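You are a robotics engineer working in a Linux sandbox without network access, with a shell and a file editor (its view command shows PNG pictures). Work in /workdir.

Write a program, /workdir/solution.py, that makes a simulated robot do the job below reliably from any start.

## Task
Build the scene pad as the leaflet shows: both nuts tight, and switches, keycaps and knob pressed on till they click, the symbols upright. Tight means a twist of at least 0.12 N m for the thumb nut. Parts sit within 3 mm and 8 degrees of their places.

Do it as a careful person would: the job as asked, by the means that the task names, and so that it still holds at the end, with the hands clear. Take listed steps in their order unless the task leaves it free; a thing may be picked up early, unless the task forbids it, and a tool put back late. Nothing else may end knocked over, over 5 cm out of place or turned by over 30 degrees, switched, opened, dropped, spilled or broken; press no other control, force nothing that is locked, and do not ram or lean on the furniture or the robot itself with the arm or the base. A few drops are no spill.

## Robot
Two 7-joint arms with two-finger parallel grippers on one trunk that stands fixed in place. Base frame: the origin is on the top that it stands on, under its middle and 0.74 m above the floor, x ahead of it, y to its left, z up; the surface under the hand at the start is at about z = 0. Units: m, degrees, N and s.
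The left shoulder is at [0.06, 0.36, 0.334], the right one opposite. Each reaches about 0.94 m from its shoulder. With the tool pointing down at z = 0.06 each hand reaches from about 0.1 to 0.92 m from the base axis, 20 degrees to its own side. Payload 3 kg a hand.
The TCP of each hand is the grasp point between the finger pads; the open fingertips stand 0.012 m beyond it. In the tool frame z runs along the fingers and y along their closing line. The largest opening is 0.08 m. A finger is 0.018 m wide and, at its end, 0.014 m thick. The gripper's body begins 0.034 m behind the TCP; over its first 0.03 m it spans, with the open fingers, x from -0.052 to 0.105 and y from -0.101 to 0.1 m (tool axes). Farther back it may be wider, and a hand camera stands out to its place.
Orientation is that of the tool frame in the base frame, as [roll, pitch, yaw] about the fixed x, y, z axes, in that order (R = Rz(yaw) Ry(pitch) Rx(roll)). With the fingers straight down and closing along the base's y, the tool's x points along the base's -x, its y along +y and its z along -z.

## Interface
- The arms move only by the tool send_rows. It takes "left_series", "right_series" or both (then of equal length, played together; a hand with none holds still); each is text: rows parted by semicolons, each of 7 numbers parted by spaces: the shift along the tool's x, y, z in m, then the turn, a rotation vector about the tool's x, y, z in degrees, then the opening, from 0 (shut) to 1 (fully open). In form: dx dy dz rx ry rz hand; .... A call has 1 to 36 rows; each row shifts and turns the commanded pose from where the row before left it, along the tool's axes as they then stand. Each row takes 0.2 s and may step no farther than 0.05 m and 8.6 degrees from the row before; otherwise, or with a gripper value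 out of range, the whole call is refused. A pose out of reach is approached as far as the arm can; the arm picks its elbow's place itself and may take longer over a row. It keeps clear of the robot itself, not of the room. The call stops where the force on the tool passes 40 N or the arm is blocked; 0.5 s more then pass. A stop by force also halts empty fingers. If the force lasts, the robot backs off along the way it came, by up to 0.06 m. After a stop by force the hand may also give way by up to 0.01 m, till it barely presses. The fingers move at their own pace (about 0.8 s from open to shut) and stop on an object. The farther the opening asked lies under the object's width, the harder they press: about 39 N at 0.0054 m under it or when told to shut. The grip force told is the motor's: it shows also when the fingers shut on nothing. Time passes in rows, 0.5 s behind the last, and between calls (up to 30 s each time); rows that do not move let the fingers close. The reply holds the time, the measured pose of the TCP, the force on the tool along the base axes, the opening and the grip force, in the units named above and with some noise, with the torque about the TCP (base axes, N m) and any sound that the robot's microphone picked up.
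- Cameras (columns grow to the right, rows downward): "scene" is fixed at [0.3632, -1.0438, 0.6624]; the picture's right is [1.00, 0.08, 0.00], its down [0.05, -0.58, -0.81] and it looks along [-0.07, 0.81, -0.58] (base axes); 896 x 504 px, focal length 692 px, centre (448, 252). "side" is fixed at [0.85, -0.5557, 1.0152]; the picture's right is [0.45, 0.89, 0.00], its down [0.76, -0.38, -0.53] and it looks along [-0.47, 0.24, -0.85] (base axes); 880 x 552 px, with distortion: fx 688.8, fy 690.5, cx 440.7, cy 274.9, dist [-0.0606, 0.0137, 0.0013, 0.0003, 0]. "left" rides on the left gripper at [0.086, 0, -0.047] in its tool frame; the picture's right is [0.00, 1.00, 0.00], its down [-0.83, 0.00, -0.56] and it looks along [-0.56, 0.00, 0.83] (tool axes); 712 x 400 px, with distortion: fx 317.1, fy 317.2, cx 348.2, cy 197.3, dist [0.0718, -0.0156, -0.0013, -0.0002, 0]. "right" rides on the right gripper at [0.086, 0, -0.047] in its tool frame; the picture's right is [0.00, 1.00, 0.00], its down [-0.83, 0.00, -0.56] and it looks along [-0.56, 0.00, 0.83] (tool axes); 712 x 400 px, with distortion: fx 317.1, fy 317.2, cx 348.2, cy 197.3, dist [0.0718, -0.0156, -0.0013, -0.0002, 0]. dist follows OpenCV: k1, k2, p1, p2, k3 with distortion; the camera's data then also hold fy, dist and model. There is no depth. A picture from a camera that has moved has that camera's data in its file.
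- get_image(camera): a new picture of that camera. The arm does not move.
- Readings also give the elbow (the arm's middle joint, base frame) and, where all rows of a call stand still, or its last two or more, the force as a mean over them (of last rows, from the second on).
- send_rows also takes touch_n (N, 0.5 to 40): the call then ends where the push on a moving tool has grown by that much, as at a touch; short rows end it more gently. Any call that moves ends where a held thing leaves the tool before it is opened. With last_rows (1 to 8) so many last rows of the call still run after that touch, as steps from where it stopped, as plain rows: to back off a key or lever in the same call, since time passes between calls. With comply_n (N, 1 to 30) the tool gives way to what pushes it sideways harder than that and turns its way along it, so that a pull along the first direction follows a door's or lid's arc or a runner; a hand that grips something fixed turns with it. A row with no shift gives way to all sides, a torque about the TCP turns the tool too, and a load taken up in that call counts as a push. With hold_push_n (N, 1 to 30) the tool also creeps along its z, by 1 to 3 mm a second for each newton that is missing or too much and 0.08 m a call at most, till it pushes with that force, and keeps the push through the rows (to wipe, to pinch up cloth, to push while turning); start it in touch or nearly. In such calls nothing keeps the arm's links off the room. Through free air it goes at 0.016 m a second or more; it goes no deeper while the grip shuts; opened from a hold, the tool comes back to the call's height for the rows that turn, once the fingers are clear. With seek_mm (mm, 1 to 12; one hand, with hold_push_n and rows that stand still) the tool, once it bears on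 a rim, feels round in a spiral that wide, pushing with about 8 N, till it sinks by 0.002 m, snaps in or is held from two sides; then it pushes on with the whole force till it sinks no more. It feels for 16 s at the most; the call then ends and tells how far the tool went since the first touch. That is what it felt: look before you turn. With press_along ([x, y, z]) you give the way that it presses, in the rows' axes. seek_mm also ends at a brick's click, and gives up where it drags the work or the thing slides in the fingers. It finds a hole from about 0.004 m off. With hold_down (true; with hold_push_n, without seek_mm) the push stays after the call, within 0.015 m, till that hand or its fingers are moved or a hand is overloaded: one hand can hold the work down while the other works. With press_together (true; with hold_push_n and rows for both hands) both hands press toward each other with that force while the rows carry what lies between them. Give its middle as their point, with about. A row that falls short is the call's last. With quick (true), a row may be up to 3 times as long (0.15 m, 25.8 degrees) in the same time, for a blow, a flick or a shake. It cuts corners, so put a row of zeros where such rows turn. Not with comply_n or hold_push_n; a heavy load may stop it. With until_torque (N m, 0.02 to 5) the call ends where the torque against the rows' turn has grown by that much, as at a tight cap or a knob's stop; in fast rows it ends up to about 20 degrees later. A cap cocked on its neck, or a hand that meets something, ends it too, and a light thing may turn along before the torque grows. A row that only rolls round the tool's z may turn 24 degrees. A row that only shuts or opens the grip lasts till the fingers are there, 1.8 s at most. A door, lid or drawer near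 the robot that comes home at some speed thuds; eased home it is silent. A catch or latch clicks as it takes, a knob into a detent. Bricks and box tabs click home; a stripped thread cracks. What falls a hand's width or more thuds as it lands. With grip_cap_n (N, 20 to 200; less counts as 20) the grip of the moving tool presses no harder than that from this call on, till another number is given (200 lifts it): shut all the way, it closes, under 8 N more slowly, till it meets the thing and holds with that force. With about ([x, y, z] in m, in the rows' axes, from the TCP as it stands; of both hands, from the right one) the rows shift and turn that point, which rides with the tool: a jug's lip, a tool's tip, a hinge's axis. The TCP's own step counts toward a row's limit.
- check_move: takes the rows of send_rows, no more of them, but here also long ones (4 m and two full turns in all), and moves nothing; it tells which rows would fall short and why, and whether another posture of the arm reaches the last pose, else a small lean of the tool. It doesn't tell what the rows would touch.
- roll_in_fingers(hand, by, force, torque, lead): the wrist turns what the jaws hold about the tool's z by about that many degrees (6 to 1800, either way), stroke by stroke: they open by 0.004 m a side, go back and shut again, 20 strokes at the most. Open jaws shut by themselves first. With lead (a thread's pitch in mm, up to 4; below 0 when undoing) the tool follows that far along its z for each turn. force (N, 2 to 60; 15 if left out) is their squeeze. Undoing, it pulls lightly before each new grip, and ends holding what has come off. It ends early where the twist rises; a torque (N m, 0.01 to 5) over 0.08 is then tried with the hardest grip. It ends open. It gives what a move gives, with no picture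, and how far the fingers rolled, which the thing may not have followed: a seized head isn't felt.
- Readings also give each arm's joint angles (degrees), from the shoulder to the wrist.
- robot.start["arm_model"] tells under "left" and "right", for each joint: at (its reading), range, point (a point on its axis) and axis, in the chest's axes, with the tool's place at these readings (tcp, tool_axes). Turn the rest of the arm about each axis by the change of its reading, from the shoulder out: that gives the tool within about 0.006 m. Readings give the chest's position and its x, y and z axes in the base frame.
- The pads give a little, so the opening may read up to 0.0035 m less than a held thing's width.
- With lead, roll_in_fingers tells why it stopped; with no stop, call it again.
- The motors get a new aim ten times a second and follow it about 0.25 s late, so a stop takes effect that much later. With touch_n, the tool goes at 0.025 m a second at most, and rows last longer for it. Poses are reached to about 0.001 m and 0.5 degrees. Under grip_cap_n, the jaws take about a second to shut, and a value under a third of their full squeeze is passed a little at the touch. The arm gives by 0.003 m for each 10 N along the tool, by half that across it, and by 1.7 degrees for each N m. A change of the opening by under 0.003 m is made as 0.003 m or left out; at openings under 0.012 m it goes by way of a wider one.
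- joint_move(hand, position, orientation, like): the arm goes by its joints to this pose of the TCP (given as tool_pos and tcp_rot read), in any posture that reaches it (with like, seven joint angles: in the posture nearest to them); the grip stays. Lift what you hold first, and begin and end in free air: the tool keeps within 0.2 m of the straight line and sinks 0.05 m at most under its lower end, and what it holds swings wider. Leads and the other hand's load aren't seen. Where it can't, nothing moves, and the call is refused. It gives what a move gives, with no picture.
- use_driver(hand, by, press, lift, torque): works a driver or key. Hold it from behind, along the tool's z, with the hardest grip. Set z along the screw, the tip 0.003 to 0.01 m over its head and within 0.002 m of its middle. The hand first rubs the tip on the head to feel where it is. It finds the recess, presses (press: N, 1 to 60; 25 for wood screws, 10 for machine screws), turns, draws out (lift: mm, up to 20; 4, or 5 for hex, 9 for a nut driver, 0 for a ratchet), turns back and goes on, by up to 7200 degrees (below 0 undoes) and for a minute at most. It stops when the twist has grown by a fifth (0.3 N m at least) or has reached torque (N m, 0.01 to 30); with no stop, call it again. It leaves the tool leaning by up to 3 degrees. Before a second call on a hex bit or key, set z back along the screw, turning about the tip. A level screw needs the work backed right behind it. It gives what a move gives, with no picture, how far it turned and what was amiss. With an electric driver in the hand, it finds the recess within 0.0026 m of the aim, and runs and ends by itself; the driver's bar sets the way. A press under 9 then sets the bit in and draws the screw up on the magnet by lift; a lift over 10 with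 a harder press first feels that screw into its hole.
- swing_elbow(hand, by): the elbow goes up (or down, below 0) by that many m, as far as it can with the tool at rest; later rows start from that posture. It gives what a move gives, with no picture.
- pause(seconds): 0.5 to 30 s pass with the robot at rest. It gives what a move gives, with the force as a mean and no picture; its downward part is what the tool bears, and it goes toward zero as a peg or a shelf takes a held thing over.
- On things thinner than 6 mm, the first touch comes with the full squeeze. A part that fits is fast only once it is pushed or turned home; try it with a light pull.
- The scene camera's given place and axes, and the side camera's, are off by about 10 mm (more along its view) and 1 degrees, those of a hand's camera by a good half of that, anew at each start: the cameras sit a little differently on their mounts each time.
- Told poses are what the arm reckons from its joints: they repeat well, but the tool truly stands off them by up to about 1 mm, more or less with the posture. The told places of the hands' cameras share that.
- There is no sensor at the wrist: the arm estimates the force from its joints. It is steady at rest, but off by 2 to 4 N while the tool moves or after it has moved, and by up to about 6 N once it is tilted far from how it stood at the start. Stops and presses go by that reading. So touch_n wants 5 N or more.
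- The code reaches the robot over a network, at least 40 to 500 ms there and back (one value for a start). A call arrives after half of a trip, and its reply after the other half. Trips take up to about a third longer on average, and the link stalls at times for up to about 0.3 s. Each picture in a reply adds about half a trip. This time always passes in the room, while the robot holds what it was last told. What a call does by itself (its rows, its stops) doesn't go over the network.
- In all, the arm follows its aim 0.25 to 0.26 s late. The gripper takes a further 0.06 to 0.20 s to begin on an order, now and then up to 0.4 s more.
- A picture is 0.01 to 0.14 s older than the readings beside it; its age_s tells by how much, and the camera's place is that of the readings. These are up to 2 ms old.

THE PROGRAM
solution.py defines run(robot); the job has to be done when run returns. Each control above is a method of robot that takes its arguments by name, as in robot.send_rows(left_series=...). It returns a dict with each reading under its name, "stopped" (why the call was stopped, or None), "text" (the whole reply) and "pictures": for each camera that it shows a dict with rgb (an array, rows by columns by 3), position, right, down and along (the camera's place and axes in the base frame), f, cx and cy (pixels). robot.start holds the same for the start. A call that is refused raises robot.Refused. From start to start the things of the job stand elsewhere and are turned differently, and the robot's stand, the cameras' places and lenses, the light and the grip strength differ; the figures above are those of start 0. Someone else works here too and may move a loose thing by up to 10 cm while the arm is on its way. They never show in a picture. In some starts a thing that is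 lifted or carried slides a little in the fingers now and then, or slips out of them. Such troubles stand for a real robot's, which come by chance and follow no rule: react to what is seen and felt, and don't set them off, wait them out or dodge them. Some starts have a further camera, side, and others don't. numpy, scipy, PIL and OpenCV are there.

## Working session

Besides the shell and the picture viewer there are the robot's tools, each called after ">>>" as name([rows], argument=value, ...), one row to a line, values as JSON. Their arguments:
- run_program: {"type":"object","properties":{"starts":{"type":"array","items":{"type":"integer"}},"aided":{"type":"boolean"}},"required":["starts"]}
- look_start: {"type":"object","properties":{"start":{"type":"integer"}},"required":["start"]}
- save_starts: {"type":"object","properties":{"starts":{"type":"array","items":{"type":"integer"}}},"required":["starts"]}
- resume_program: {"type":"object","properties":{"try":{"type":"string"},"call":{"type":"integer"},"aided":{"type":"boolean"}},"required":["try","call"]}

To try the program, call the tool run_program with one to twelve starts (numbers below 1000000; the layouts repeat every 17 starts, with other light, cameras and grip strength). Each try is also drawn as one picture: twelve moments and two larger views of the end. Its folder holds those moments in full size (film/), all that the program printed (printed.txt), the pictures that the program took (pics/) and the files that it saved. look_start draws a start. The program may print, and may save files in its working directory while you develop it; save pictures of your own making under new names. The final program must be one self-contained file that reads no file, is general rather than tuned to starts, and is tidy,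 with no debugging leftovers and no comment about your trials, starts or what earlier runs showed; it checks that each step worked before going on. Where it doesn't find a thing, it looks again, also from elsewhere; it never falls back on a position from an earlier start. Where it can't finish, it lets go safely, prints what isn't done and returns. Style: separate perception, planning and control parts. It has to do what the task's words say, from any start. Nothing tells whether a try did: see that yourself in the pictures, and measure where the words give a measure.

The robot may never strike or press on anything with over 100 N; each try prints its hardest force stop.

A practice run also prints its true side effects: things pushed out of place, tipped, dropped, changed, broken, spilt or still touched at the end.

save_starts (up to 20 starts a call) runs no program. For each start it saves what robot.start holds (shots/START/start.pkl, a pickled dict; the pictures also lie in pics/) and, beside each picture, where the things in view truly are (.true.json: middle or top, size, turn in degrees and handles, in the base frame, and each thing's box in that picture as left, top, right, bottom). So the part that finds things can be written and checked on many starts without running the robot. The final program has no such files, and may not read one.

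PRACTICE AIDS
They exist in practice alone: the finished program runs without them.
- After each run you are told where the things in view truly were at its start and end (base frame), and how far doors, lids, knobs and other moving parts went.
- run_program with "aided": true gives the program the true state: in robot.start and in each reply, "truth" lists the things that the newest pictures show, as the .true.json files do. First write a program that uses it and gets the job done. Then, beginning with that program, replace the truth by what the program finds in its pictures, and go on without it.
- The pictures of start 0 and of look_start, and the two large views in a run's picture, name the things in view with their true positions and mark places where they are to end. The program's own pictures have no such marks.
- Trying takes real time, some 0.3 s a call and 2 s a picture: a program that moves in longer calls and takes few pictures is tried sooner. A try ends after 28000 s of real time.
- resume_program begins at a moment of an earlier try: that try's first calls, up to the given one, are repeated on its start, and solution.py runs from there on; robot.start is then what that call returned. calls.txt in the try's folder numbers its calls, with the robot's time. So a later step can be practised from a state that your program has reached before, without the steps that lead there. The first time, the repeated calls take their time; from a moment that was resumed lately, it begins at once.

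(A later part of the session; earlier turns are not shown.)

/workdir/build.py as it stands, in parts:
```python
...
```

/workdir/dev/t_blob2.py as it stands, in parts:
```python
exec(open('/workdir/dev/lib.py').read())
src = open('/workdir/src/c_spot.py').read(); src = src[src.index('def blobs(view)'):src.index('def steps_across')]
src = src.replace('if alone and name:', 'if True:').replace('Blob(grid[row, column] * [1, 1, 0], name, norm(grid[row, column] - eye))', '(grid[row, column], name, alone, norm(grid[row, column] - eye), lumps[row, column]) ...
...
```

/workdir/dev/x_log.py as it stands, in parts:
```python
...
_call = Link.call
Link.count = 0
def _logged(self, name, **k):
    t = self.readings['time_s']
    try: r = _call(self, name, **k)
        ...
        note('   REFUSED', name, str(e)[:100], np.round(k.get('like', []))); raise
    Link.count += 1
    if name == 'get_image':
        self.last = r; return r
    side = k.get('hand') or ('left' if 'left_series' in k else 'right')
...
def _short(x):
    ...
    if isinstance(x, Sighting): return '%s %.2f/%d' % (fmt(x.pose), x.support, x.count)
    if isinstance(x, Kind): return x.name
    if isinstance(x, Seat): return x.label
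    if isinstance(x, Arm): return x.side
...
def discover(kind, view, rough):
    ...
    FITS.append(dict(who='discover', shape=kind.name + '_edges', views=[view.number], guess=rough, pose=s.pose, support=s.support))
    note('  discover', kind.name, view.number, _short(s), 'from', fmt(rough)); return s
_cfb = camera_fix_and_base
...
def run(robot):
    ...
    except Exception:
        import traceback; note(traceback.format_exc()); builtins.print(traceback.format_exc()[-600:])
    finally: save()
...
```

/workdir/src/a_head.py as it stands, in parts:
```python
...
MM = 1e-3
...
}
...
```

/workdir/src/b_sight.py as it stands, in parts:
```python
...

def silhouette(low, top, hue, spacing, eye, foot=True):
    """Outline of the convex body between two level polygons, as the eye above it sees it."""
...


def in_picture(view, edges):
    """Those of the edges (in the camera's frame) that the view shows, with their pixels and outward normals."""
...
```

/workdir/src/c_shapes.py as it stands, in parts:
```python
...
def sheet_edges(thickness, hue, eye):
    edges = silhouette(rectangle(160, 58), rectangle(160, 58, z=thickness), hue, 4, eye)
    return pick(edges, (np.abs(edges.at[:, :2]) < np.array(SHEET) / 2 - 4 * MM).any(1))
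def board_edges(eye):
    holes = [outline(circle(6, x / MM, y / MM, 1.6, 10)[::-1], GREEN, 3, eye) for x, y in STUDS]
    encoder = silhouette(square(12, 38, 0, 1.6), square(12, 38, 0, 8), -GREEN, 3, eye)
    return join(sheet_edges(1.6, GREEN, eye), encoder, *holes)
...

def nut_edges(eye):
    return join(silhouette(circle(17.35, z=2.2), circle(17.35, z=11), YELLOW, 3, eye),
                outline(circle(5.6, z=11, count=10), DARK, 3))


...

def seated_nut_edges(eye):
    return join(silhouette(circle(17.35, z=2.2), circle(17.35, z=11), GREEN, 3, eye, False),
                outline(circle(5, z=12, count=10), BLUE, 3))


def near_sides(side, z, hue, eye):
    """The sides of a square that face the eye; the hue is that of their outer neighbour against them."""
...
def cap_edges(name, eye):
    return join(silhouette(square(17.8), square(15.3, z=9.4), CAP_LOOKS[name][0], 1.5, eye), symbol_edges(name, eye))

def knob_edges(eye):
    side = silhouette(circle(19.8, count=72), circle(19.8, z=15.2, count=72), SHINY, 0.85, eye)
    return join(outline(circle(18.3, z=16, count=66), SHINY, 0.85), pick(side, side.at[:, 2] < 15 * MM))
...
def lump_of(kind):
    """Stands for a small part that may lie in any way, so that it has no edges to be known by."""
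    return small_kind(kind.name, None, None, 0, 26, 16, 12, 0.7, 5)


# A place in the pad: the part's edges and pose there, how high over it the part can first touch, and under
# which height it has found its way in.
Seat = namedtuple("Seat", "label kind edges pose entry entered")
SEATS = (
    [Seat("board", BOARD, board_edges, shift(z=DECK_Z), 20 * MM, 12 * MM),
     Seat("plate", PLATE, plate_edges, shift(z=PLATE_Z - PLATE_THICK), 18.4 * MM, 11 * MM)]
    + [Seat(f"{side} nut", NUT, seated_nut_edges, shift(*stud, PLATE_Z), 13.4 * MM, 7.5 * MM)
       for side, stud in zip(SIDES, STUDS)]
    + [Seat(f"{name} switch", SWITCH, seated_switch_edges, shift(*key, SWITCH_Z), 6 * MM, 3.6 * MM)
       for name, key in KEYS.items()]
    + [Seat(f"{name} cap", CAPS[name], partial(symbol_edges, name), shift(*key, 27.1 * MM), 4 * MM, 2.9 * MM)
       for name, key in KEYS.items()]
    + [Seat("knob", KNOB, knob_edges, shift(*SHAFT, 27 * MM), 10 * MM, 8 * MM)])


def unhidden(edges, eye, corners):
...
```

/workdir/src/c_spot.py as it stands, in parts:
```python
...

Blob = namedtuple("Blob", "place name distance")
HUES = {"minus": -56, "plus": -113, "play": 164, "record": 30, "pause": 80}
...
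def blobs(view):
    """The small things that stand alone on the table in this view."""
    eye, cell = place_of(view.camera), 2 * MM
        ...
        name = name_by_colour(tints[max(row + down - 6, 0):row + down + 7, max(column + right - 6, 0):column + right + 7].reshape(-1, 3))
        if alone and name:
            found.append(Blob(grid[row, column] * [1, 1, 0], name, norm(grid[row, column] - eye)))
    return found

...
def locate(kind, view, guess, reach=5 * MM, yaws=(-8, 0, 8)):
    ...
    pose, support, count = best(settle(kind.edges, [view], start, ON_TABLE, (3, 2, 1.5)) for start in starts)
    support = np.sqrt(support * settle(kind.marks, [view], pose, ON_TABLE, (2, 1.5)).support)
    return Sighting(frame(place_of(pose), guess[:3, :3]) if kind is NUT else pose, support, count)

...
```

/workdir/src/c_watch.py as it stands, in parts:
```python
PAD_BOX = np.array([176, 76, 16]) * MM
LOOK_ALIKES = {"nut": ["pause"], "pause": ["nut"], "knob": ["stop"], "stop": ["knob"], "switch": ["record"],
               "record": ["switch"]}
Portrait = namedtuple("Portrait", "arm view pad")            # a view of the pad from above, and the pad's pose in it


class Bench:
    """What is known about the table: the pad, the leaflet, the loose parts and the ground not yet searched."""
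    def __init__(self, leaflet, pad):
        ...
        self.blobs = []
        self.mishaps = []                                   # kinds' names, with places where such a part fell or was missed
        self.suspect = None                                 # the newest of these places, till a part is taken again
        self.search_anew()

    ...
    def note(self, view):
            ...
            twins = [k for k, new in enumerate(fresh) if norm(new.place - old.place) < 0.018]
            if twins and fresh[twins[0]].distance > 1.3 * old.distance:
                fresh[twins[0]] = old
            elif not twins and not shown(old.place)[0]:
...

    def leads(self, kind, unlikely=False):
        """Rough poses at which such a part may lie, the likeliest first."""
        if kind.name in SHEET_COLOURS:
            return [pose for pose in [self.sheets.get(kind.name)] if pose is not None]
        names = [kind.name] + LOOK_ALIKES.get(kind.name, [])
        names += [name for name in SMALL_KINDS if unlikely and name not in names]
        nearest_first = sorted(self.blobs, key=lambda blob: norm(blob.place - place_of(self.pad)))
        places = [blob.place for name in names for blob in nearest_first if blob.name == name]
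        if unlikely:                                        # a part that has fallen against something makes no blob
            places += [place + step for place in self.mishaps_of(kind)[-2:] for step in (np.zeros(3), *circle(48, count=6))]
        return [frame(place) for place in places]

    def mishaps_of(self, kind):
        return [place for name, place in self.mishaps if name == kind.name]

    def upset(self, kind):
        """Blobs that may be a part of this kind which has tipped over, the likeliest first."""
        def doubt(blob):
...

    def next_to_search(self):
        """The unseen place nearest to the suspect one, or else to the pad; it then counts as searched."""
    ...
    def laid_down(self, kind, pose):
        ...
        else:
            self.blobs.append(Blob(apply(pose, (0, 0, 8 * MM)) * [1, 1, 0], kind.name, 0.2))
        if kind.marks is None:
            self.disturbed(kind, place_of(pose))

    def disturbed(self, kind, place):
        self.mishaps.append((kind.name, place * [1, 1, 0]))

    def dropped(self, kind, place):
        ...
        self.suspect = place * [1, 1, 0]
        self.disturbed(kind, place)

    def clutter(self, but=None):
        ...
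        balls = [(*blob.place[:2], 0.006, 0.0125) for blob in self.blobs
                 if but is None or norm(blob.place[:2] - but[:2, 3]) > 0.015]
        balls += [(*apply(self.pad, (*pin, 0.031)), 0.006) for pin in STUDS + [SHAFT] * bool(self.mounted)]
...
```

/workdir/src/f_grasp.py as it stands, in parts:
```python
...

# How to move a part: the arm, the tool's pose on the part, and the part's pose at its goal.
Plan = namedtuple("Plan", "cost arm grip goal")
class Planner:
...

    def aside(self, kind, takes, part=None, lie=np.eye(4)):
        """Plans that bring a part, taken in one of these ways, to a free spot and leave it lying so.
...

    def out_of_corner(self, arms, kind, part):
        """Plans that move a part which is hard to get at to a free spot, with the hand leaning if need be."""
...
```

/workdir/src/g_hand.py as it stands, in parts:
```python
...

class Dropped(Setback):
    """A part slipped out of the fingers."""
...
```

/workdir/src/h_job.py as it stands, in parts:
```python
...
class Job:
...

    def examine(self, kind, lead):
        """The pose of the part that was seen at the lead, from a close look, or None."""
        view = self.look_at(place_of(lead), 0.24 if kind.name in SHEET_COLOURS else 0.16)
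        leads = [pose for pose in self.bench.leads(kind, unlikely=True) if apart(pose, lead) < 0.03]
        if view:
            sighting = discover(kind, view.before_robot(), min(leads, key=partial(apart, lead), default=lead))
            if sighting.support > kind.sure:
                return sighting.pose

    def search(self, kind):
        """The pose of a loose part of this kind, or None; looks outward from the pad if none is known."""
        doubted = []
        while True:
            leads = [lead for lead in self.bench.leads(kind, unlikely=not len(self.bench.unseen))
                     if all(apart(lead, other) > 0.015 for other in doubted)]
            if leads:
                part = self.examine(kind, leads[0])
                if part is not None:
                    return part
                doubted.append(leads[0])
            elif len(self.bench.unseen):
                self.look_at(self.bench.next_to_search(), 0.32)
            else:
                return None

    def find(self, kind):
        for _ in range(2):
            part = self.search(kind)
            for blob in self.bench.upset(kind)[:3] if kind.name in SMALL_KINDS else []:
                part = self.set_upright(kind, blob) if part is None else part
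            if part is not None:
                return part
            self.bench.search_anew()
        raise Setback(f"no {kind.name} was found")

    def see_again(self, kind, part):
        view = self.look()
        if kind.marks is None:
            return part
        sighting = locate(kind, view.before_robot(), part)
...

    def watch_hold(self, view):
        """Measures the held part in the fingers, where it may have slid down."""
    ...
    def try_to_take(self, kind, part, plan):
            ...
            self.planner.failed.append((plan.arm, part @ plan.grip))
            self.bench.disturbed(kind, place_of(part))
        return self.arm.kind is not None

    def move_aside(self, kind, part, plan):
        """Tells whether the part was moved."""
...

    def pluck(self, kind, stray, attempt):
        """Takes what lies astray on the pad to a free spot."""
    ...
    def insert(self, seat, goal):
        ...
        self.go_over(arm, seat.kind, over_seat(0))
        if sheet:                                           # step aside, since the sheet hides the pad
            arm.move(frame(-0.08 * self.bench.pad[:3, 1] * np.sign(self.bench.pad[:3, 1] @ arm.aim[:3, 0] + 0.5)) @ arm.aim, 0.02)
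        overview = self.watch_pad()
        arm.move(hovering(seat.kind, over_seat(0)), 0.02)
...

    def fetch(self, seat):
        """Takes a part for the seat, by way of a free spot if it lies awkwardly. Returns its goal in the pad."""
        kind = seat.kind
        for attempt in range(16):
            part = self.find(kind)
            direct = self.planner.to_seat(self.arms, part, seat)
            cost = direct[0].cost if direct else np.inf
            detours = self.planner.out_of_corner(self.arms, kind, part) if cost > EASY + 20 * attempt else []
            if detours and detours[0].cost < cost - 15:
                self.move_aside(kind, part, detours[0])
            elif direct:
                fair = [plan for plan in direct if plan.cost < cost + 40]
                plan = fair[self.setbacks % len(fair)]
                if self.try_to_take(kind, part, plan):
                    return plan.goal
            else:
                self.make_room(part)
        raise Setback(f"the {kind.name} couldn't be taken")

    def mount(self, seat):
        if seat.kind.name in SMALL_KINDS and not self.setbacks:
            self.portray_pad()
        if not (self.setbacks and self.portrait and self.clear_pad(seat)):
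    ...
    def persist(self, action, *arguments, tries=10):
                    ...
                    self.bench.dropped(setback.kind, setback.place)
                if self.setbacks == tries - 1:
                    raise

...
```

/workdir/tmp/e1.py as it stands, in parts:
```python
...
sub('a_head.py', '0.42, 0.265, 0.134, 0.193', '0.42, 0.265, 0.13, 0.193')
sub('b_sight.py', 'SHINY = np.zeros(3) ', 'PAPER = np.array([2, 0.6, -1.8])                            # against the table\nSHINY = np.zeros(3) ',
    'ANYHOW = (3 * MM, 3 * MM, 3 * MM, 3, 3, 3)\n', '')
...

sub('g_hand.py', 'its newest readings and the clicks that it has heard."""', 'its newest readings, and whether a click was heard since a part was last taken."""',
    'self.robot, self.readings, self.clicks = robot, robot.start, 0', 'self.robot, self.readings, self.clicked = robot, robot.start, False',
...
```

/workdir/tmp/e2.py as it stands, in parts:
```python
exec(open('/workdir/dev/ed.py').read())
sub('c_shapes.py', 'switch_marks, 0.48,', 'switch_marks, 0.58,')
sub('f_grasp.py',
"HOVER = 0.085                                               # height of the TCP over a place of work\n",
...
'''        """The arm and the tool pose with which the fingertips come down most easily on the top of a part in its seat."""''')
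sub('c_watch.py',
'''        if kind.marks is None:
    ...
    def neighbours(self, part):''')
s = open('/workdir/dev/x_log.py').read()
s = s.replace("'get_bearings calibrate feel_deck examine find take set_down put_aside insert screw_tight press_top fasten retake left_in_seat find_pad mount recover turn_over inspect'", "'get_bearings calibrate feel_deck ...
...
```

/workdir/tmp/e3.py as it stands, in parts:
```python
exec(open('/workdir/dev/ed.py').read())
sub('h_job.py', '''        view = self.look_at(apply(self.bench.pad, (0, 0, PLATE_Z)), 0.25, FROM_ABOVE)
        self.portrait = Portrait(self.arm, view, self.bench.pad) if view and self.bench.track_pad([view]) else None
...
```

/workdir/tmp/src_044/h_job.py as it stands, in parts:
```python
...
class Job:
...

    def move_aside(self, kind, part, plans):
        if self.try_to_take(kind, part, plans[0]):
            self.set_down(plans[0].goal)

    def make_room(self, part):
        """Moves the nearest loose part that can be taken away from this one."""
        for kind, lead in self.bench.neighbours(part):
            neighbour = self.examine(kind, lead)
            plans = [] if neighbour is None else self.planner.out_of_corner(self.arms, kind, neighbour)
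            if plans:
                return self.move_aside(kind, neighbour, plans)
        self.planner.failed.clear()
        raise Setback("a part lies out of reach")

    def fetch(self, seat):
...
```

View /workdir/tmp/v.png

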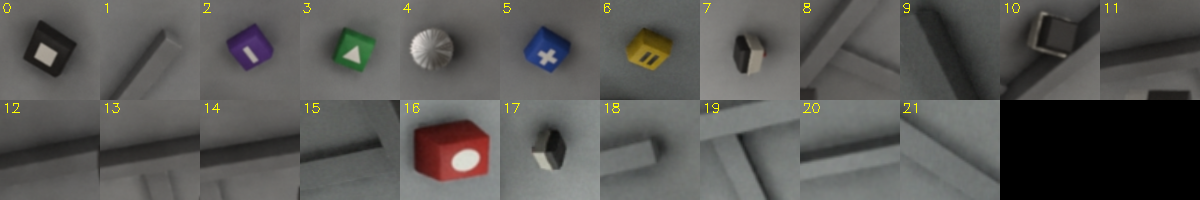

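```bash
cd /workdir && cat > tmp/e4.py <<'EOF'
exec(open('/workdir/dev/ed.py').read())
between('b_sight.py', 'def silhouette(low, top, hue, spacing, eye, foot=True):', 'def in_picture(', '''def flattened(points, eye):
    return (points - eye)[:, :2] / np.maximum(eye[2] - points[:, 2:], MM)


def silhouette(corners, hue, spacing, eye):
    """Outline of a convex body, as the eye above it sees it."""
    ring = corners[ConvexHull(flattened(corners, eye)).vertices]
    return strokes(ring, np.roll(ring, -1, 0), corners.mean(0), hue, spacing)


def silhouettes(bodies, eye):
    """Outlines of convex bodies, each with its hue, as far as the nearer ones don't hide them."""
    sets, covers = [], []
    for corners, hue in sorted(bodies, key=lambda body: norm(body[0].mean(0) - eye)):
        edges = silhouette(corners, hue, 1.5, eye)
        for cover in covers:
            edges = pick(edges, (flattened(edges.at, eye) @ cover[:, :2].T + cover[:, 2]).max(1) > 0)
        sets.append(edges)
        covers.append(ConvexHull(flattened(corners, eye)).equations)
    return join(*sets)


''')
sub('c_shapes.py',
"silhouette(rectangle(160, 58), rectangle(160, 58, z=thickness), hue, 4, eye)", "silhouette(np.r_[rectangle(160, 58), rectangle(160, 58, z=thickness)], hue, 4, eye)",
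"silhouette(square(12, 38, 0, 1.6), square(12, 38, 0, 8), -GREEN, 3, eye)", "silhouette(np.r_[square(12, 38, 0, 1.6), square(12, 38, 0, 8)], -GREEN, 3, eye)",
'''def nut_edges(eye):
    return join(silhouette(circle(17.35, z=2.2), circle(17.35, z=11), YELLOW, 3, eye),
                outline(circle(5.6, z=11, count=10), DARK, 3))
''', '''NUT_BODY = np.r_[circle(17.35, z=2.2), circle(17.35, z=11)]
CAP_BODY = np.r_[square(17.8), square(15.3, z=9.4)]
KNOB_BODY = np.r_[circle(19.8, count=72), circle(19.8, z=15.2, count=72)]
SWITCH_BODIES = [(np.r_[square(11.8), square(13.6, z=1.1), square(14, z=4.9)], DARK),
                 (np.r_[square(15.6, z=5), square(15.6, z=5.8), square(12.7, z=11.4)], SHINY),
                 (np.r_[square(4, z=11.5), square(4, z=15)], RED)]


def nut_edges(eye):
    return join(silhouette(NUT_BODY, YELLOW, 3, eye), outline(circle(5.6, z=11, count=10), DARK, 3))
''',
'''def seated_nut_edges(eye):
    return join(silhouette(circle(17.35, z=2.2), circle(17.35, z=11), GREEN, 3, eye, False),
                outline(circle(5, z=12, count=10), BLUE, 3))


''', '',
"silhouette(square(17.8), square(15.3, z=9.4), CAP_LOOKS[name][0], 1.5, eye)", "silhouette(CAP_BODY, CAP_LOOKS[name][0], 1.5, eye)",
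"silhouette(circle(19.8, count=72), circle(19.8, z=15.2, count=72), SHINY, 0.85, eye)", "silhouette(KNOB_BODY, SHINY, 0.85, eye)",
'''Seat(f"{side} nut", NUT, seated_nut_edges,''', '''Seat(f"{side} nut", NUT, None,''',
'''    return small_kind(kind.name, None, None, 0, 26, 16, 12, 0.7, 5)
''', '''    return small_kind(kind.name, None, None, 0, 26, 16, 12, 0.7, 5)


def fallen(kind, bodies, tilts):
    """The kinds that stand for a small part which has tipped toward -x by one of these angles."""
    kinds = []
    for tilt in tilts:
        lie = turn("y", -tilt) @ shift(z=-kind.size[2] / 2)
        lie[2, 3] -= min(apply(lie, corners)[:, 2].min() for corners, _ in bodies)
        edges = partial(silhouettes, [(apply(lie, corners), hue) for corners, hue in bodies])
        kinds.append(small_kind(kind.name, edges, None, 0.6, kind.width / MM, kind.width / MM, 1, 0.7, 7))
    return kinds


FALLEN = {"switch": fallen(SWITCH, SWITCH_BODIES, (103, 142)), "knob": fallen(KNOB, [(KNOB_BODY, SHINY)], (90,)),
          "nut": fallen(NUT, [(NUT_BODY, YELLOW), (np.r_[circle(10), circle(10, z=2.2)], YELLOW)], (90, 180)),
          **{name: fallen(CAPS[name], [(CAP_BODY, CAP_LOOKS[name][0])], (97.6, 180)) for name in KEYS}}
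''')
sub('c_spot.py',
'Blob = namedtuple("Blob", "place name distance")', 'Blob = namedtuple("Blob", "place name distance alone")',
'"""The small things that stand alone on the table in this view."""', '"""The small things on the table in this view; one that doesn\'t stand alone may be a piece of something larger."""',
'''        if alone and name:
            found.append(Blob(grid[row, column] * [1, 1, 0], name, norm(grid[row, column] - eye)))
''', '''        if name:
            found.append(Blob(grid[row, column] * [1, 1, 0], name, norm(grid[row, column] - eye), alone))
''',
'''    support = np.sqrt(support * settle(kind.marks, [view], pose, ON_TABLE, (2, 1.5)).support)
''', '''    if kind.marks:
        support = np.sqrt(support * settle(kind.marks, [view], pose, ON_TABLE, (2, 1.5)).support)
''')
sub('c_watch.py',
'''LOOK_ALIKES = {"nut": ["pause"], "pause": ["nut"], "knob": ["stop"], "stop": ["knob"], "switch": ["record"],
               "record": ["switch"]}
''', '''LOOK_ALIKES = {"nut": ["pause"], "pause": ["nut"], "knob": ["stop"], "stop": ["knob"], "record": ["switch"],
               "switch": ["stop", "record", "knob"]}
''',
'''        self.mishaps = []                                   # kinds' names, with places where such a part fell or was missed
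        self.suspect = None                                 # the newest of these places, till a part is taken again
''', '''        self.suspect = None                                 # where a part fell, till one is taken again
''',
'''            if twins and fresh[twins[0]].distance > 1.3 * old.distance:
''', '''            if twins and fresh[twins[0]].distance > (1.3 if fresh[twins[0]].alone >= old.alone else 0.7) * old.distance:
''')
between('c_watch.py', '    def leads(self, kind, unlikely=False):', '    def next_to_search(self):', '''    def leads(self, kind, unlikely=False):
        """Rough poses at which such a part may lie, the likeliest first."""
        if kind.name in SHEET_COLOURS:
            return [pose for pose in [self.sheets.get(kind.name)] if pose is not None]
        middle = place_of(self.pad) if self.suspect is None else self.suspect
        ranked = sorted(self.blobs, key=lambda blob: (not blob.alone, unlikeness(kind, blob), norm(blob.place - middle)))
        return [frame(blob.place) for blob in ranked if unlikely or blob.alone and unlikeness(kind, blob) < np.inf]

    def colour_suits(self, kind, pose):
        return any(unlikeness(kind, blob) < np.inf for blob in self.blobs if apart(frame(blob.place), pose) < 0.015)

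    def neighbours(self, part):
        """Kinds and rough poses of the small parts that lie close to this one, the nearest first."""
        others = [(SMALL_KINDS[blob.name], frame(blob.place)) for blob in self.blobs if blob.alone]
        return sorted((pair for pair in others if 0.015 < apart(pair[1], part) < 0.13), key=lambda pair: apart(pair[1], part))

''')
sub('c_watch.py',
'''            self.blobs.append(Blob(apply(pose, (0, 0, 8 * MM)) * [1, 1, 0], kind.name, 0.2))
        if kind.marks is None:
            self.disturbed(kind, place_of(pose))

    def disturbed(self, kind, place):
        self.mishaps.append((kind.name, place * [1, 1, 0]))
''', '''            self.blobs.append(Blob(apply(pose, (0, 0, 8 * MM)) * [1, 1, 0], kind.name, 0.2, True))
''',
'''        self.disturbed(kind, place)
''', '',
'''                 if but is None or norm(blob.place[:2] - but[:2, 3]) > 0.015]''',
'''                 if (blob.alone or blob.name != "knob") and (but is None or apart(frame(blob.place), but) > 0.015)]''',
'''class Bench:''', '''def unlikeness(kind, blob):
    names = [kind.name] + LOOK_ALIKES.get(kind.name, [])
    return names.index(blob.name) if blob.name in names else np.inf


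class Bench:''')
sub('f_grasp.py',
'''# How to move a part:''', '''ROLLING_GRIPS = [(0, shift(MM, 0, 0.7 * MM - lowest_point(tool)) @ tool)
                 for tool in (turn("y", -33) @ TIPS_TO_TOOL, turn("z", 180) @ turn("y", 50) @ TIPS_TO_TOOL)]

# How to move a part:''')
between('f_grasp.py', '    def aside(self, kind, takes, part=None, lie=np.eye(4)):', '    def out_of_corner(', '''    def _leads_on(self, kind, part):
        """Whether a sheet can go from there straight to its seat, or a fallen part can be rolled there."""
        if kind.name in SHEET_COLOURS:
            return bool(self.to_seat(self.room.arms, part, SEATS[kind is PLATE]))
        to_roll = kind.edges and not kind.marks and tilt_of(part) < 45
        return not to_roll or bool(self._takes(self.room.arms, kind, part, ROLLING_GRIPS))

    def aside(self, kind, takes, part=None, lie=np.eye(4)):
        """Plans that bring a part, taken in one of these ways, to a free spot and leave it lying so."""
        clutter, makeshift = self.bench.clutter(but=part), []
        for spot in self.free_spots(kind, part) if takes else []:
            self.room.clutter = clutter
            goals = [spot @ turn("z", yaw) @ lie for yaw in range(0, 360, 180 if kind.name in SHEET_COLOURS else 90)]
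            plans = self._deliveries(kind, takes, goals, lambda tool: fingers_clear(tool, opening_for(kind), clutter))
            fit = [goal for goal in goals if any(plan.goal is goal for plan in plans) and self._leads_on(kind, goal)]
            if fit:
                return [plan for plan in plans if any(plan.goal is goal for goal in fit)]
            makeshift = makeshift or plans
        return makeshift

    def rolls(self, arms, kind, part):
        """Plans that lay a small part on its next side, rolling it toward its x."""
        return self.aside(kind, self._takes(arms, kind, part, ROLLING_GRIPS), part, ROLL)

''')
sub('g_hand.py', '''class Dropped(Setback):''', '''class Lost(Setback):
    """A part is nowhere to be seen."""


class Dropped(Setback):''')
between('h_job.py', '    def examine(self, kind, lead):', '    def watch_hold(self, view):', '''    def examine(self, kind, lead):
        """From a close look at the lead: the kind, or the one that stands for it as it has fallen, and its pose; or None."""
        view = self.look_at(place_of(lead), 0.24 if kind.name in SHEET_COLOURS else 0.16)
        if not view:
            return None
        leads = [pose for pose in self.bench.leads(kind, unlikely=True) if apart(pose, lead) < 0.03]
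        lead, view = min(leads, key=partial(apart, lead), default=lead), view.before_robot()
        for lies in ([kind], FALLEN.get(kind.name, []) * self.bench.colour_suits(kind, lead)):
            sightings = [(lie, discover(lie, view, lead)) for lie in lies]
            for lie, sighting in sorted(sightings, key=lambda pair: -pair[1].support):
                if sighting.support > lie.sure:
                    return lie, sighting.pose

    def find(self, kind):
        """How and where a loose part of this kind lies; searches the table outward from the pad if none is known."""
        for _ in range(3):
            doubted = []
            while True:
                leads = [lead for lead in self.bench.leads(kind, unlikely=not len(self.bench.unseen))
                         if all(apart(lead, other) > 0.015 for other in doubted)]
                if leads:
                    found = self.examine(kind, leads[0])
                    if found:
                        return found
                    doubted.append(leads[0])
                elif len(self.bench.unseen):
                    self.look_at(self.bench.next_to_search(), 0.32)
                else:
                    break
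            self.bench.search_anew()
        raise Lost(f"no {kind.name} was found")

    def see_again(self, kind, part):
        sighting = locate(kind, self.look().before_robot(), part)
        if sighting.support < (0.85 if kind.marks else 0.65) * kind.sure:
            raise Setback(f"the {kind.name} isn't where it was")
        return sighting.pose

''')
between('h_job.py', '    def move_aside(self, kind, part, plan):', '    def pluck(', '''    def move_aside(self, kind, part, plans):
        if self.try_to_take(kind, part, plans[0]):
            self.set_down(plans[0].goal)

    def make_room(self, part):
        """Moves the nearest loose part that can be taken away from this one."""
        for kind, lead in self.bench.neighbours(part):
            neighbour = self.examine(kind, lead)
            plans = neighbour and self.planner.out_of_corner(self.arms, *neighbour)
            if plans:
                return self.move_aside(*neighbour, plans)
        self.planner.failed.clear()
        raise Setback("a part lies out of reach")

''')
between('h_job.py', '    def fetch(self, seat):', '    def mount(self, seat):', '''    def fetch(self, seat):
        """Takes a part for the seat, by way of a free spot if it lies awkwardly. Returns its goal in the pad."""
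        for attempt in range(16):
            kind, part = self.find(seat.kind)
            upright = kind is seat.kind
            direct = self.planner.to_seat(self.arms, part, seat) if upright else []
            cost = direct[0].cost if direct else np.inf
            detours = [] if upright else self.planner.rolls(self.arms, kind, part)
            if not detours and cost > EASY + 20 * attempt:
                detours = self.planner.out_of_corner(self.arms, kind, part)
            if detours and detours[0].cost < cost - 15:
                self.move_aside(kind, part, detours)
            elif direct:
                fair = [plan for plan in direct if plan.cost < cost + 40]
                plan = fair[self.setbacks % len(fair)]
                if self.try_to_take(kind, part, plan):
                    return plan.goal
            else:
                self.make_room(part)
        raise Setback(f"the {seat.kind.name} couldn't be taken")

''')
sub('h_job.py', '''            self.bench.disturbed(kind, place_of(part))
''', '',
'''        if sheet:                                           # step aside, since the sheet hides the pad
            arm.move(frame(-0.08 * self.bench.pad[:3, 1] * np.sign(self.bench.pad[:3, 1] @ arm.aim[:3, 0] + 0.5)) @ arm.aim, 0.02)
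''', '''        if sheet:                                           # step aside as far as there is room, since the sheet hides the pad
            across = self.bench.pad[:3, 1]
            with suppress(NoWay):
                arm.move(frame(-0.08 * across * np.sign(across @ arm.aim[:3, 0] + 0.5)) @ arm.aim, 0.02)
''',
'''                if self.setbacks == tries - 1:
''', '''                if isinstance(setback, Lost) or self.setbacks == tries - 1:
''')
s = open('/workdir/dev/x_log.py').read()
s = s.replace("    if isinstance(x, Kind): return x.name\n", "    if isinstance(x, Kind): return x.name + ('' if x.marks else '/lump' if not x.edges else '/fallen%d' % [k is x for k in FALLEN[x.name]].index(True))\n")
s = s.replace("note('  discover', kind.name,", "note('  discover', _short(kind),")
s = s.replace("    Link.count += 1\n    if name == 'get_image':", "    Link.count += 1\n    if r.get('time_s', 0) > TIME_LIMIT[0]: raise RuntimeError('dev time limit')\n    if name == 'get_image':")
s = s.replace("Link.count = 0\n", "Link.count = 0\nTIME_LIMIT = [3300]\n")
open('/workdir/dev/x_log.py', 'w').write(s)
EOF
python tmp/e4.py && python build.py && cat dev/t_regress.py && cat > dev/t_lie2.py <<'EOF'
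exec(open('/workdir/dev/lib.py').read())
cases = [((0.1,-0.787),[633,354]),((0.331,-0.012),[696,694,677,620,387]),((0.159,-0.404),[310,359]),((0.182,-0.217),[198,171,197,194]),((0.368,-0.157),[219,212,205])]
V = load('045_start30', {n for c in cases for n in c[1]})
for xy, ns in cases:
    for n in ns:
        t=time.time(); print(n, ['%.2f %d' % (s.support, yaw_of(s.pose)) for s in (discover(k, V[n], level(*xy)) for k in [SWITCH] + FALLEN['switch'] + FALLEN['stop'] + FALLEN['knob'] + [KNOB, CAPS['stop']])], '%.1f' % (time.time()-t))
EOF
python dev/t_lie2.py
```

```text
2293 lines
# refits logged fits with the present models
exec(open('/workdir/dev/t_held.py').read())
from collections import defaultdict
KINDS={k.name:k for k in [BOARD,PLATE,NUT,SWITCH,KNOB,*CAPS.values()]}
res=defaultdict(list)
for run in sys.argv[1:]:
    L=pickle.load(open(f'runs/{run}/log.pkl','rb')); seen=set()
    for f in pickle.load(open(f'runs/{run}/fits.pkl','rb')):
        n=f['views'][0]; name=f['shape'].replace('cap_edges ','').replace('_edges','')
        if name not in KINDS or (n,f['who']) in seen or name in SHEET_COLOURS: continue
        seen.add((n,f['who'])); k=KINDS[name]; v=view_of(L[n])
        if f['who']=='watch_hold': res[name,'held'].append((f['support'],settle(k.marks,[v],f['guess'],(MM,MM,0.2*MM,0.2,0.2,1)).support))
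        elif f['who'] in('discover','<genexpr>'):
            s=locate(k,v,f['pose']); res[name,f['who']].append((f['support'],s.support,settle(k.marks,[v],s.pose,ON_TABLE,(2,1.5)).support))
for key in sorted(res):
    a=np.array(res[key]); a=a[np.argsort(a[:,1])]
    print(key,len(a),'mean',a.mean(0).round(2),'lowest',' '.join('/'.join('%.2f'%x for x in r) for r in a[:5]))
633 ['0.19 6', '0.76 175', '0.22 142', '0.38 -93', '0.21 -179', '0.24 9', '0.47 0', '0.21 81'] 1.5
354 ['0.22 -6', '0.74 175', '0.17 -81', '0.32 -46', '0.34 13', '0.24 -88', '0.48 0', '0.34 73'] 1.5
696 ['0.35 28', '0.45 -167', '0.63 -153', '0.48 27', '0.34 -60', '0.30 -73', '0.69 0', '0.27 28'] 1.5
694 ['0.26 26', '0.25 -158', '0.67 -153', '0.21 30', '0.33 27', '0.33 116', '0.46 0', '0.10 27'] 1.5
677 ['0.21 25', '0.33 -151', '0.67 -153', '0.25 53', '0.25 117', '0.28 15', '0.34 0', '0.00 45'] 1.5
620 ['0.35 -1', '0.27 -152', '0.71 -153', '0.32 -76', '0.31 -168', '0.30 60', '0.48 0', '0.19 60'] 1.4
387 ['0.31 -2', '0.26 -152', '0.73 -153', '0.39 -77', '0.31 11', '0.38 59', '0.48 0', '0.21 53'] 1.4
310 ['0.19 27', '0.83 -29', '0.47 27', '0.39 153', '0.34 26', '0.45 -55', '0.32 0', '0.38 61'] 1.4
359 ['0.15 26', '0.84 -26', '0.45 25', '0.39 160', '0.41 30', '0.35 130', '0.31 0', '0.38 62'] 1.5
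198 ['0.08 77', '0.62 -12', '0.32 169', '0.23 -9', '0.23 80', '0.23 157', '0.36 0', '0.29 73'] 1.4
171 ['0.17 76', '0.49 -7', '0.40 -1', '0.38 -70', '0.30 168', '0.36 -80', '0.53 0', '0.00 13'] 1.4
197 ['0.20 61', '0.79 -12', '0.29 4', '0.45 -15', '0.38 163', '0.37 -18', '0.38 0', '0.33 77'] 1.4
194 ['0.22 -3', '0.85 -12', '0.31 -12', '0.46 -20', '0.39 74', '0.38 -23', '0.36 0', '0.34 77'] 1.4
219 ['0.20 -4', '0.62 -4', '0.25 78', '0.25 -17', '0.27 74', '0.32 159', '0.35 0', '0.25 74'] 1.4
212 ['0.13 85', '0.65 -3', '0.25 76', '0.29 165', '0.21 166', '0.32 161', '0.47 0', '0.23 75'] 1.4
205 ['0.09 74', '0.70 -15', '0.27 -89', '0.27 -14', '0.23 74', '0.27 155', '0.35 0', '0.23 77'] 1.4
```

```bash
cd /workdir && cat > dev/t_reg2.py <<'EOF'
exec(open('/workdir/dev/lib.py').read())
KINDS={k.name:k for k in [BOARD,PLATE,NUT,SWITCH,KNOB,*CAPS.values()]}
from collections import defaultdict
res=defaultdict(list)
for run in sys.argv[1:]:
    F=[f for f in pickle.load(open(f'/workdir/runs/{run}/fits.pkl','rb')) if f['who'] in('discover','faint') and f['support']>0.3 and (f['shape']!='switch_edges')]
    V=load(run,{f['views'][0] for f in F}); seen=set()
    for f in F:
        k=KINDS[f['shape'][:-6]]; v=V[f['views'][0]]
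        if f['who']=='faint':
            s=faint_fit(knob_edges,v,f['guess'],3*MM); o=f['support']
            if f['views'][0] in seen: continue
            seen.add(f['views'][0])
        else: s=discover(k,v,f['guess'])
        res[k.name,f['who']].append((f['support'],s.support,apart(s.pose,f['pose'])*1e3))
for key in sorted(res):
    a=np.array(res[key]); print(key,len(a),'mean',a.mean(0).round(2),'max shift %.2f'%a[:,2].max(),'lowest',' '.join('%.2f/%.2f'%tuple(r[:2]) for r in a[np.argsort(a[:,1])][:6]))
V=load('045_start30',set(range(240,330))); out=[]
for n in range(240,330):
    v=V[n]; c=v.camera; p=place_of(c)+c[:3,2]*(c[2,3]/-c[2,2])
    if c[2,3]<0.17: out.append('%d(%d,%d) %.2f/%.2f'%(n,*p[:2]*1e3,discover(KNOB,v,frame(p)).support,discover(FALLEN['knob'][0],v,frame(p)).support))
print('; '.join(out))
EOF
python dev/t_reg2.py 044_start30 044_start33 044_start34 044_start37 044_start38
```

```text
('board', 'discover') 9 mean [0.85 0.85 0.43] max shift 3.69 lowest 0.38/0.38 0.88/0.88 0.89/0.89 0.91/0.91 0.90/0.91 0.92/0.92
('knob', 'discover') 9 mean [1.13 1.14 0.01] max shift 0.02 lowest 0.66/0.67 0.87/0.84 0.84/0.85 0.87/0.94 0.97/0.97 1.24/1.20
('knob', 'faint') 58 mean [1.15 1.13 0.01] max shift 0.10 lowest 0.54/0.51 0.60/0.57 0.62/0.61 0.70/0.64 0.71/0.69 0.74/0.73
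('minus', 'discover') 7 mean [0.94 0.94 0.  ] max shift 0.00 lowest 0.88/0.88 0.90/0.90 0.91/0.91 0.96/0.96 0.96/0.96 0.99/0.99
('nut', 'discover') 16 mean [0.89 0.89 0.  ] max shift 0.01 lowest 0.75/0.75 0.81/0.81 0.82/0.82 0.86/0.86 0.87/0.87 0.87/0.87
('pause', 'discover') 6 mean [0.99 0.99 0.  ] max shift 0.00 lowest 0.96/0.96 0.98/0.98 1.00/1.00 1.00/1.00 1.00/1.00 1.00/1.00
('plate', 'discover') 5 mean [1. 1. 0.] max shift 0.00 lowest 0.99/0.99 0.99/0.99 0.99/0.99 1.00/1.00 1.00/1.00
('play', 'discover') 8 mean [0.94 0.94 0.  ] max shift 0.00 lowest 0.84/0.84 0.92/0.92 0.93/0.93 0.95/0.95 0.95/0.95 0.97/0.97
('plus', 'discover') 8 mean [0.96 0.96 0.  ] max shift 0.00 lowest 0.94/0.94 0.95/0.95 0.95/0.95 0.95/0.95 0.96/0.96 0.97/0.97
('record', 'discover') 9 mean [1. 1. 0.] max shift 0.00 lowest 0.99/0.99 0.99/0.99 0.99/0.99 1.00/1.00 1.00/1.00 1.00/1.00
('stop', 'discover') 8 mean [0.98 0.98 0.  ] max shift 0.00 lowest 0.95/0.95 0.95/0.95 0.97/0.97 1.00/1.00 1.00/1.00 1.00/1.00
259(53,-557) 0.93/0.31; 260(97,-791) 0.49/0.29; 261(235,-112) 0.52/0.53; 262(380,-66) 0.19/0.33; 263(161,-281) 0.31/0.28; 264(433,-184) 0.43/0.43; 265(155,-403) 0.33/0.46; 266(396,-529) 0.35/0.28; 267(422,-253) 0.43/0.36; 268(370,-147) 0.06/0.00; 269(395,-134) 0.06/0.10; 270(371,-120) 0.12/0.11; 271(347,-133) 0.12/0.13; 272(347,-163) 0.07/0.12; 273(346,-96) 0.18/0.26; 274(376,-180) 0.07/0.00; 275(400,-166) 0.23/0.12; 276(440,-185) 0.56/0.54; 277(440,-185) 0.57/0.57; 278(235,-114) 0.49/0.55; 279(235,-114) 0.52/0.50; 280(165,-288) 0.32/0.32; 281(165,-288) 0.29/0.35; 282(389,-327) 0.47/0.46; 305(52,-558) 0.90/0.28; 306(234,-115) 0.50/0.42; 307(307,-98) 0.32/0.22; 308(163,-285) 0.29/0.35; 309(430,-187) 0.46/0.48; 310(156,-403) 0.34/0.36; 311(97,-791) 0.50/0.32; 312(396,-528) 0.35/0.42; 313(422,-262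) 0.50/0.49; 314(373,-162) 0.06/0.00; 315(397,-148) 0.08/0.12; 316(382,-84) 0.19/0.32; 317(373,-134) 0.06/0.00; 318(453,-69) 0.17/0.22; 319(349,-148) 0.05/0.09; 320(348,-176) 0.08/0.10; 321(372,-190) 0.08/0.00; 322(400,-171) 0.18/0.15; 323(440,-188) 0.47/0.29; 324(440,-188) 0.46/0.35; 325(234,-114) 0.51/0.49; 326(234,-113) 0.51/0.47; 327(164,-288) 0.27/0.30; 328(163,-288) 0.32/0.30
```

```bash
cd /workdir && cat > dev/q6.py <<'EOF'

for _n in 'try_to_take move_aside make_room'.split(): _wrap(Job, _n)
TIME_LIMIT[0] = 950
_short0 = _short
def _short(x):
    if isinstance(x, Kind) and not x.marks and x.edges and not any(k is x for k in FALLEN[x.name]): return x.name + '/dev'
    return _short0(x)
def _roll(self, kind, part):
    """moves if need be, then rolls; returns the place"""
    for _ in range(3):
        plans = self.planner.rolls(self.arms, kind, part)
        rolled = bool(plans)
        plans = plans or self.planner.out_of_corner(self.arms, kind, part)
        if not plans: raise Setback('no plan')
        if self.try_to_take(kind, part, plans[0]):
            self.set_down(plans[0].goal)
            if rolled: return frame(apply(plans[0].goal, (0, 0, 0.008)) * [1, 1, 0])
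            view = self.look_at(place_of(plans[0].goal), 0.16)
            part = locate(kind, view.before_robot(), plans[0].goal, 8 * MM, range(-20, 21, 10)).pose
    raise Setback('not rolled')
def _report(self, kind, lead, what):
    found = self.examine(kind, lead)
    T = [t for t in self.link.last.get('truth') or [] if norm(np.array(t['centre'][:2]) - lead[:2, 3]) < 0.025 and t['size'][0] < 0.03]
    print(kind.name, what, '->', _short(found[0]) if found else None, '| true', [(t.get('tilt'), round(t['centre'][2] * 1e3, 1)) for t in T], 'pic', len(PICS) - 1, 't', round(self.link.readings['time_s']))
    if not found or not found[0].marks or what != 'back': self.look_at(place_of(lead), 0.17, FROM_ABOVE)
    return found
def _build(self):
    self.get_bearings()
    for arm in self.room.arms:
        with suppress(Setback): self.persist(self.calibrate, arm, tries=3)
    rng = np.random.default_rng(int(abs(self.bench.pad[0, 3]) * 1e6))
    kinds = [KNOB, NUT, SWITCH, CAPS[rng.choice(list(KEYS))]]
    for k in rng.permutation(4):
        kind = kinds[k]
        try:
            self.recover()
            _, part = self.find(kind)
            lead = _roll(self, kind._replace(marks=None), part)
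            found = _report(self, kind, lead, 'toppled')
            if found and not found[0].marks and rng.random() < 0.6:
                T = turn('z', 180); lie = found[0]
                lead = _roll(self, lie._replace(edges=lambda eye: moved(T, lie.edges(apply(T, eye)))), found[1] @ T)
                found = _report(self, kind, lead, 'inverted')
            for _ in range(4):
                if not found or found[0].marks: break
                found = _report(self, kind, _roll(self, *found), 'back')
        except Setback as e: print(kind.name, 'setback', e)
Job.build = _build
Job.finish = lambda self: None
EOF
sed -i "s/import traceback; note(traceback.format_exc()); builtins.print(traceback.format_exc()\[-600:\])/import traceback; note(traceback.format_exc()); builtins.print('TIME LIMIT' if 'dev time limit' in traceback.format_exc()[-60:] else traceback.format_exc()[-600:])/" dev/x_log.py; python build.py show.py x_log.py q6.py; cat > dev/t_roll.py <<'EOF'
exec(open('/workdir/dev/t_reach.py').read().split("if __name__=='__main__':\n  for")[0])
for s in range(17):
    room,arms,B=room_of(s); L=R[{3:2,7:2,5:4,14:2,16:0}.get(s,s)][0]
    bench=Bench(L,B); pl=Planner(room,bench); bench.sheets={}; bench.unseen=bench.unseen[:0]
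    T=[t for t in truth(s) if t['size'][0]<0.03]
    bench.blobs=[Blob(np.array([*t['centre'][:2],0]),'switch',0.2,True) for t in T]
    k=FALLEN['switch'][0]; out=[]; t0=time.time()
    for t in T[:15:2]:
        P=level(*t['centre'][:2],0,t['yaw']); r=pl.rolls(arms,k,P)
        if r: out.append('r%d'%r[0].cost); continue
        m=pl.out_of_corner(arms,k,P)
        if not m: out.append('NONE'); continue
        old=bench.blobs; bench.taken(k,P); bench.laid_down(k,m[0].goal); r=pl.rolls(arms,k,m[0].goal); bench.blobs=old
        out.append('m%d+'%m[0].cost+('r%d'%r[0].cost if r else 'NONE'))
    print(s,' '.join(out),'%.0fs'%(time.time()-t0),flush=True)
EOF
python dev/t_roll.py
```

```text
2504 lines
0 m25+r79 r134 r91 r78 m77+r79 r136 r81 2s
1 m39+r92 r100 m48+r106 r78 m36+r106 r43 r102 3s
2 m25+r44 m48+r37 m22+r37 r46 m64+r37 m38+r37 r49 7s
3 NONE m67+r40 r46 r43 m101+r40 m32+r40 r79 4s
4 m131+r40 m24+r40 m24+r40 r103 m44+r40 m28+r106 r45 5s
5 m25+r41 m22+r50 r43 m25+r50 m24+r91 m33+r50 m41+r41 6s
6 m55+r85 m143+r80 m57+r85 m45+r85 r69 m33+r64 m46+r64 6s
7 r46 m23+r33 m40+r33 r97 r60 r84 m23+r33 3s
8 r70 m53+r80 m23+r46 m24+r70 m25+r59 r63 m52+r80 4s
9 m23+r40 r45 r62 m38+r40 r42 r42 3s
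10 m24+r71 m34+r71 r42 r45 r51 m40+r47 r77 4s
11 m21+r34 r34 r65 m22+r65 r100 r79 r75 2s
12 r44 m49+r58 m60+r40 r74 r58 m43+r58 m28+r39 6s
13 m96+r59 m88+r98 r86 r76 m21+r59 m37+r59 m53+r98 5s
14 r71 r31 m24+r87 m49+r41 r46 m102+r87 m23+r39 5s
15 m79+r80 m25+r106 r55 m27+r44 r73 r47 m45+r80 6s
16 m29+r56 m22+r79 m29+r56 m29+r79 r131 m53+r56 r52 4s
```

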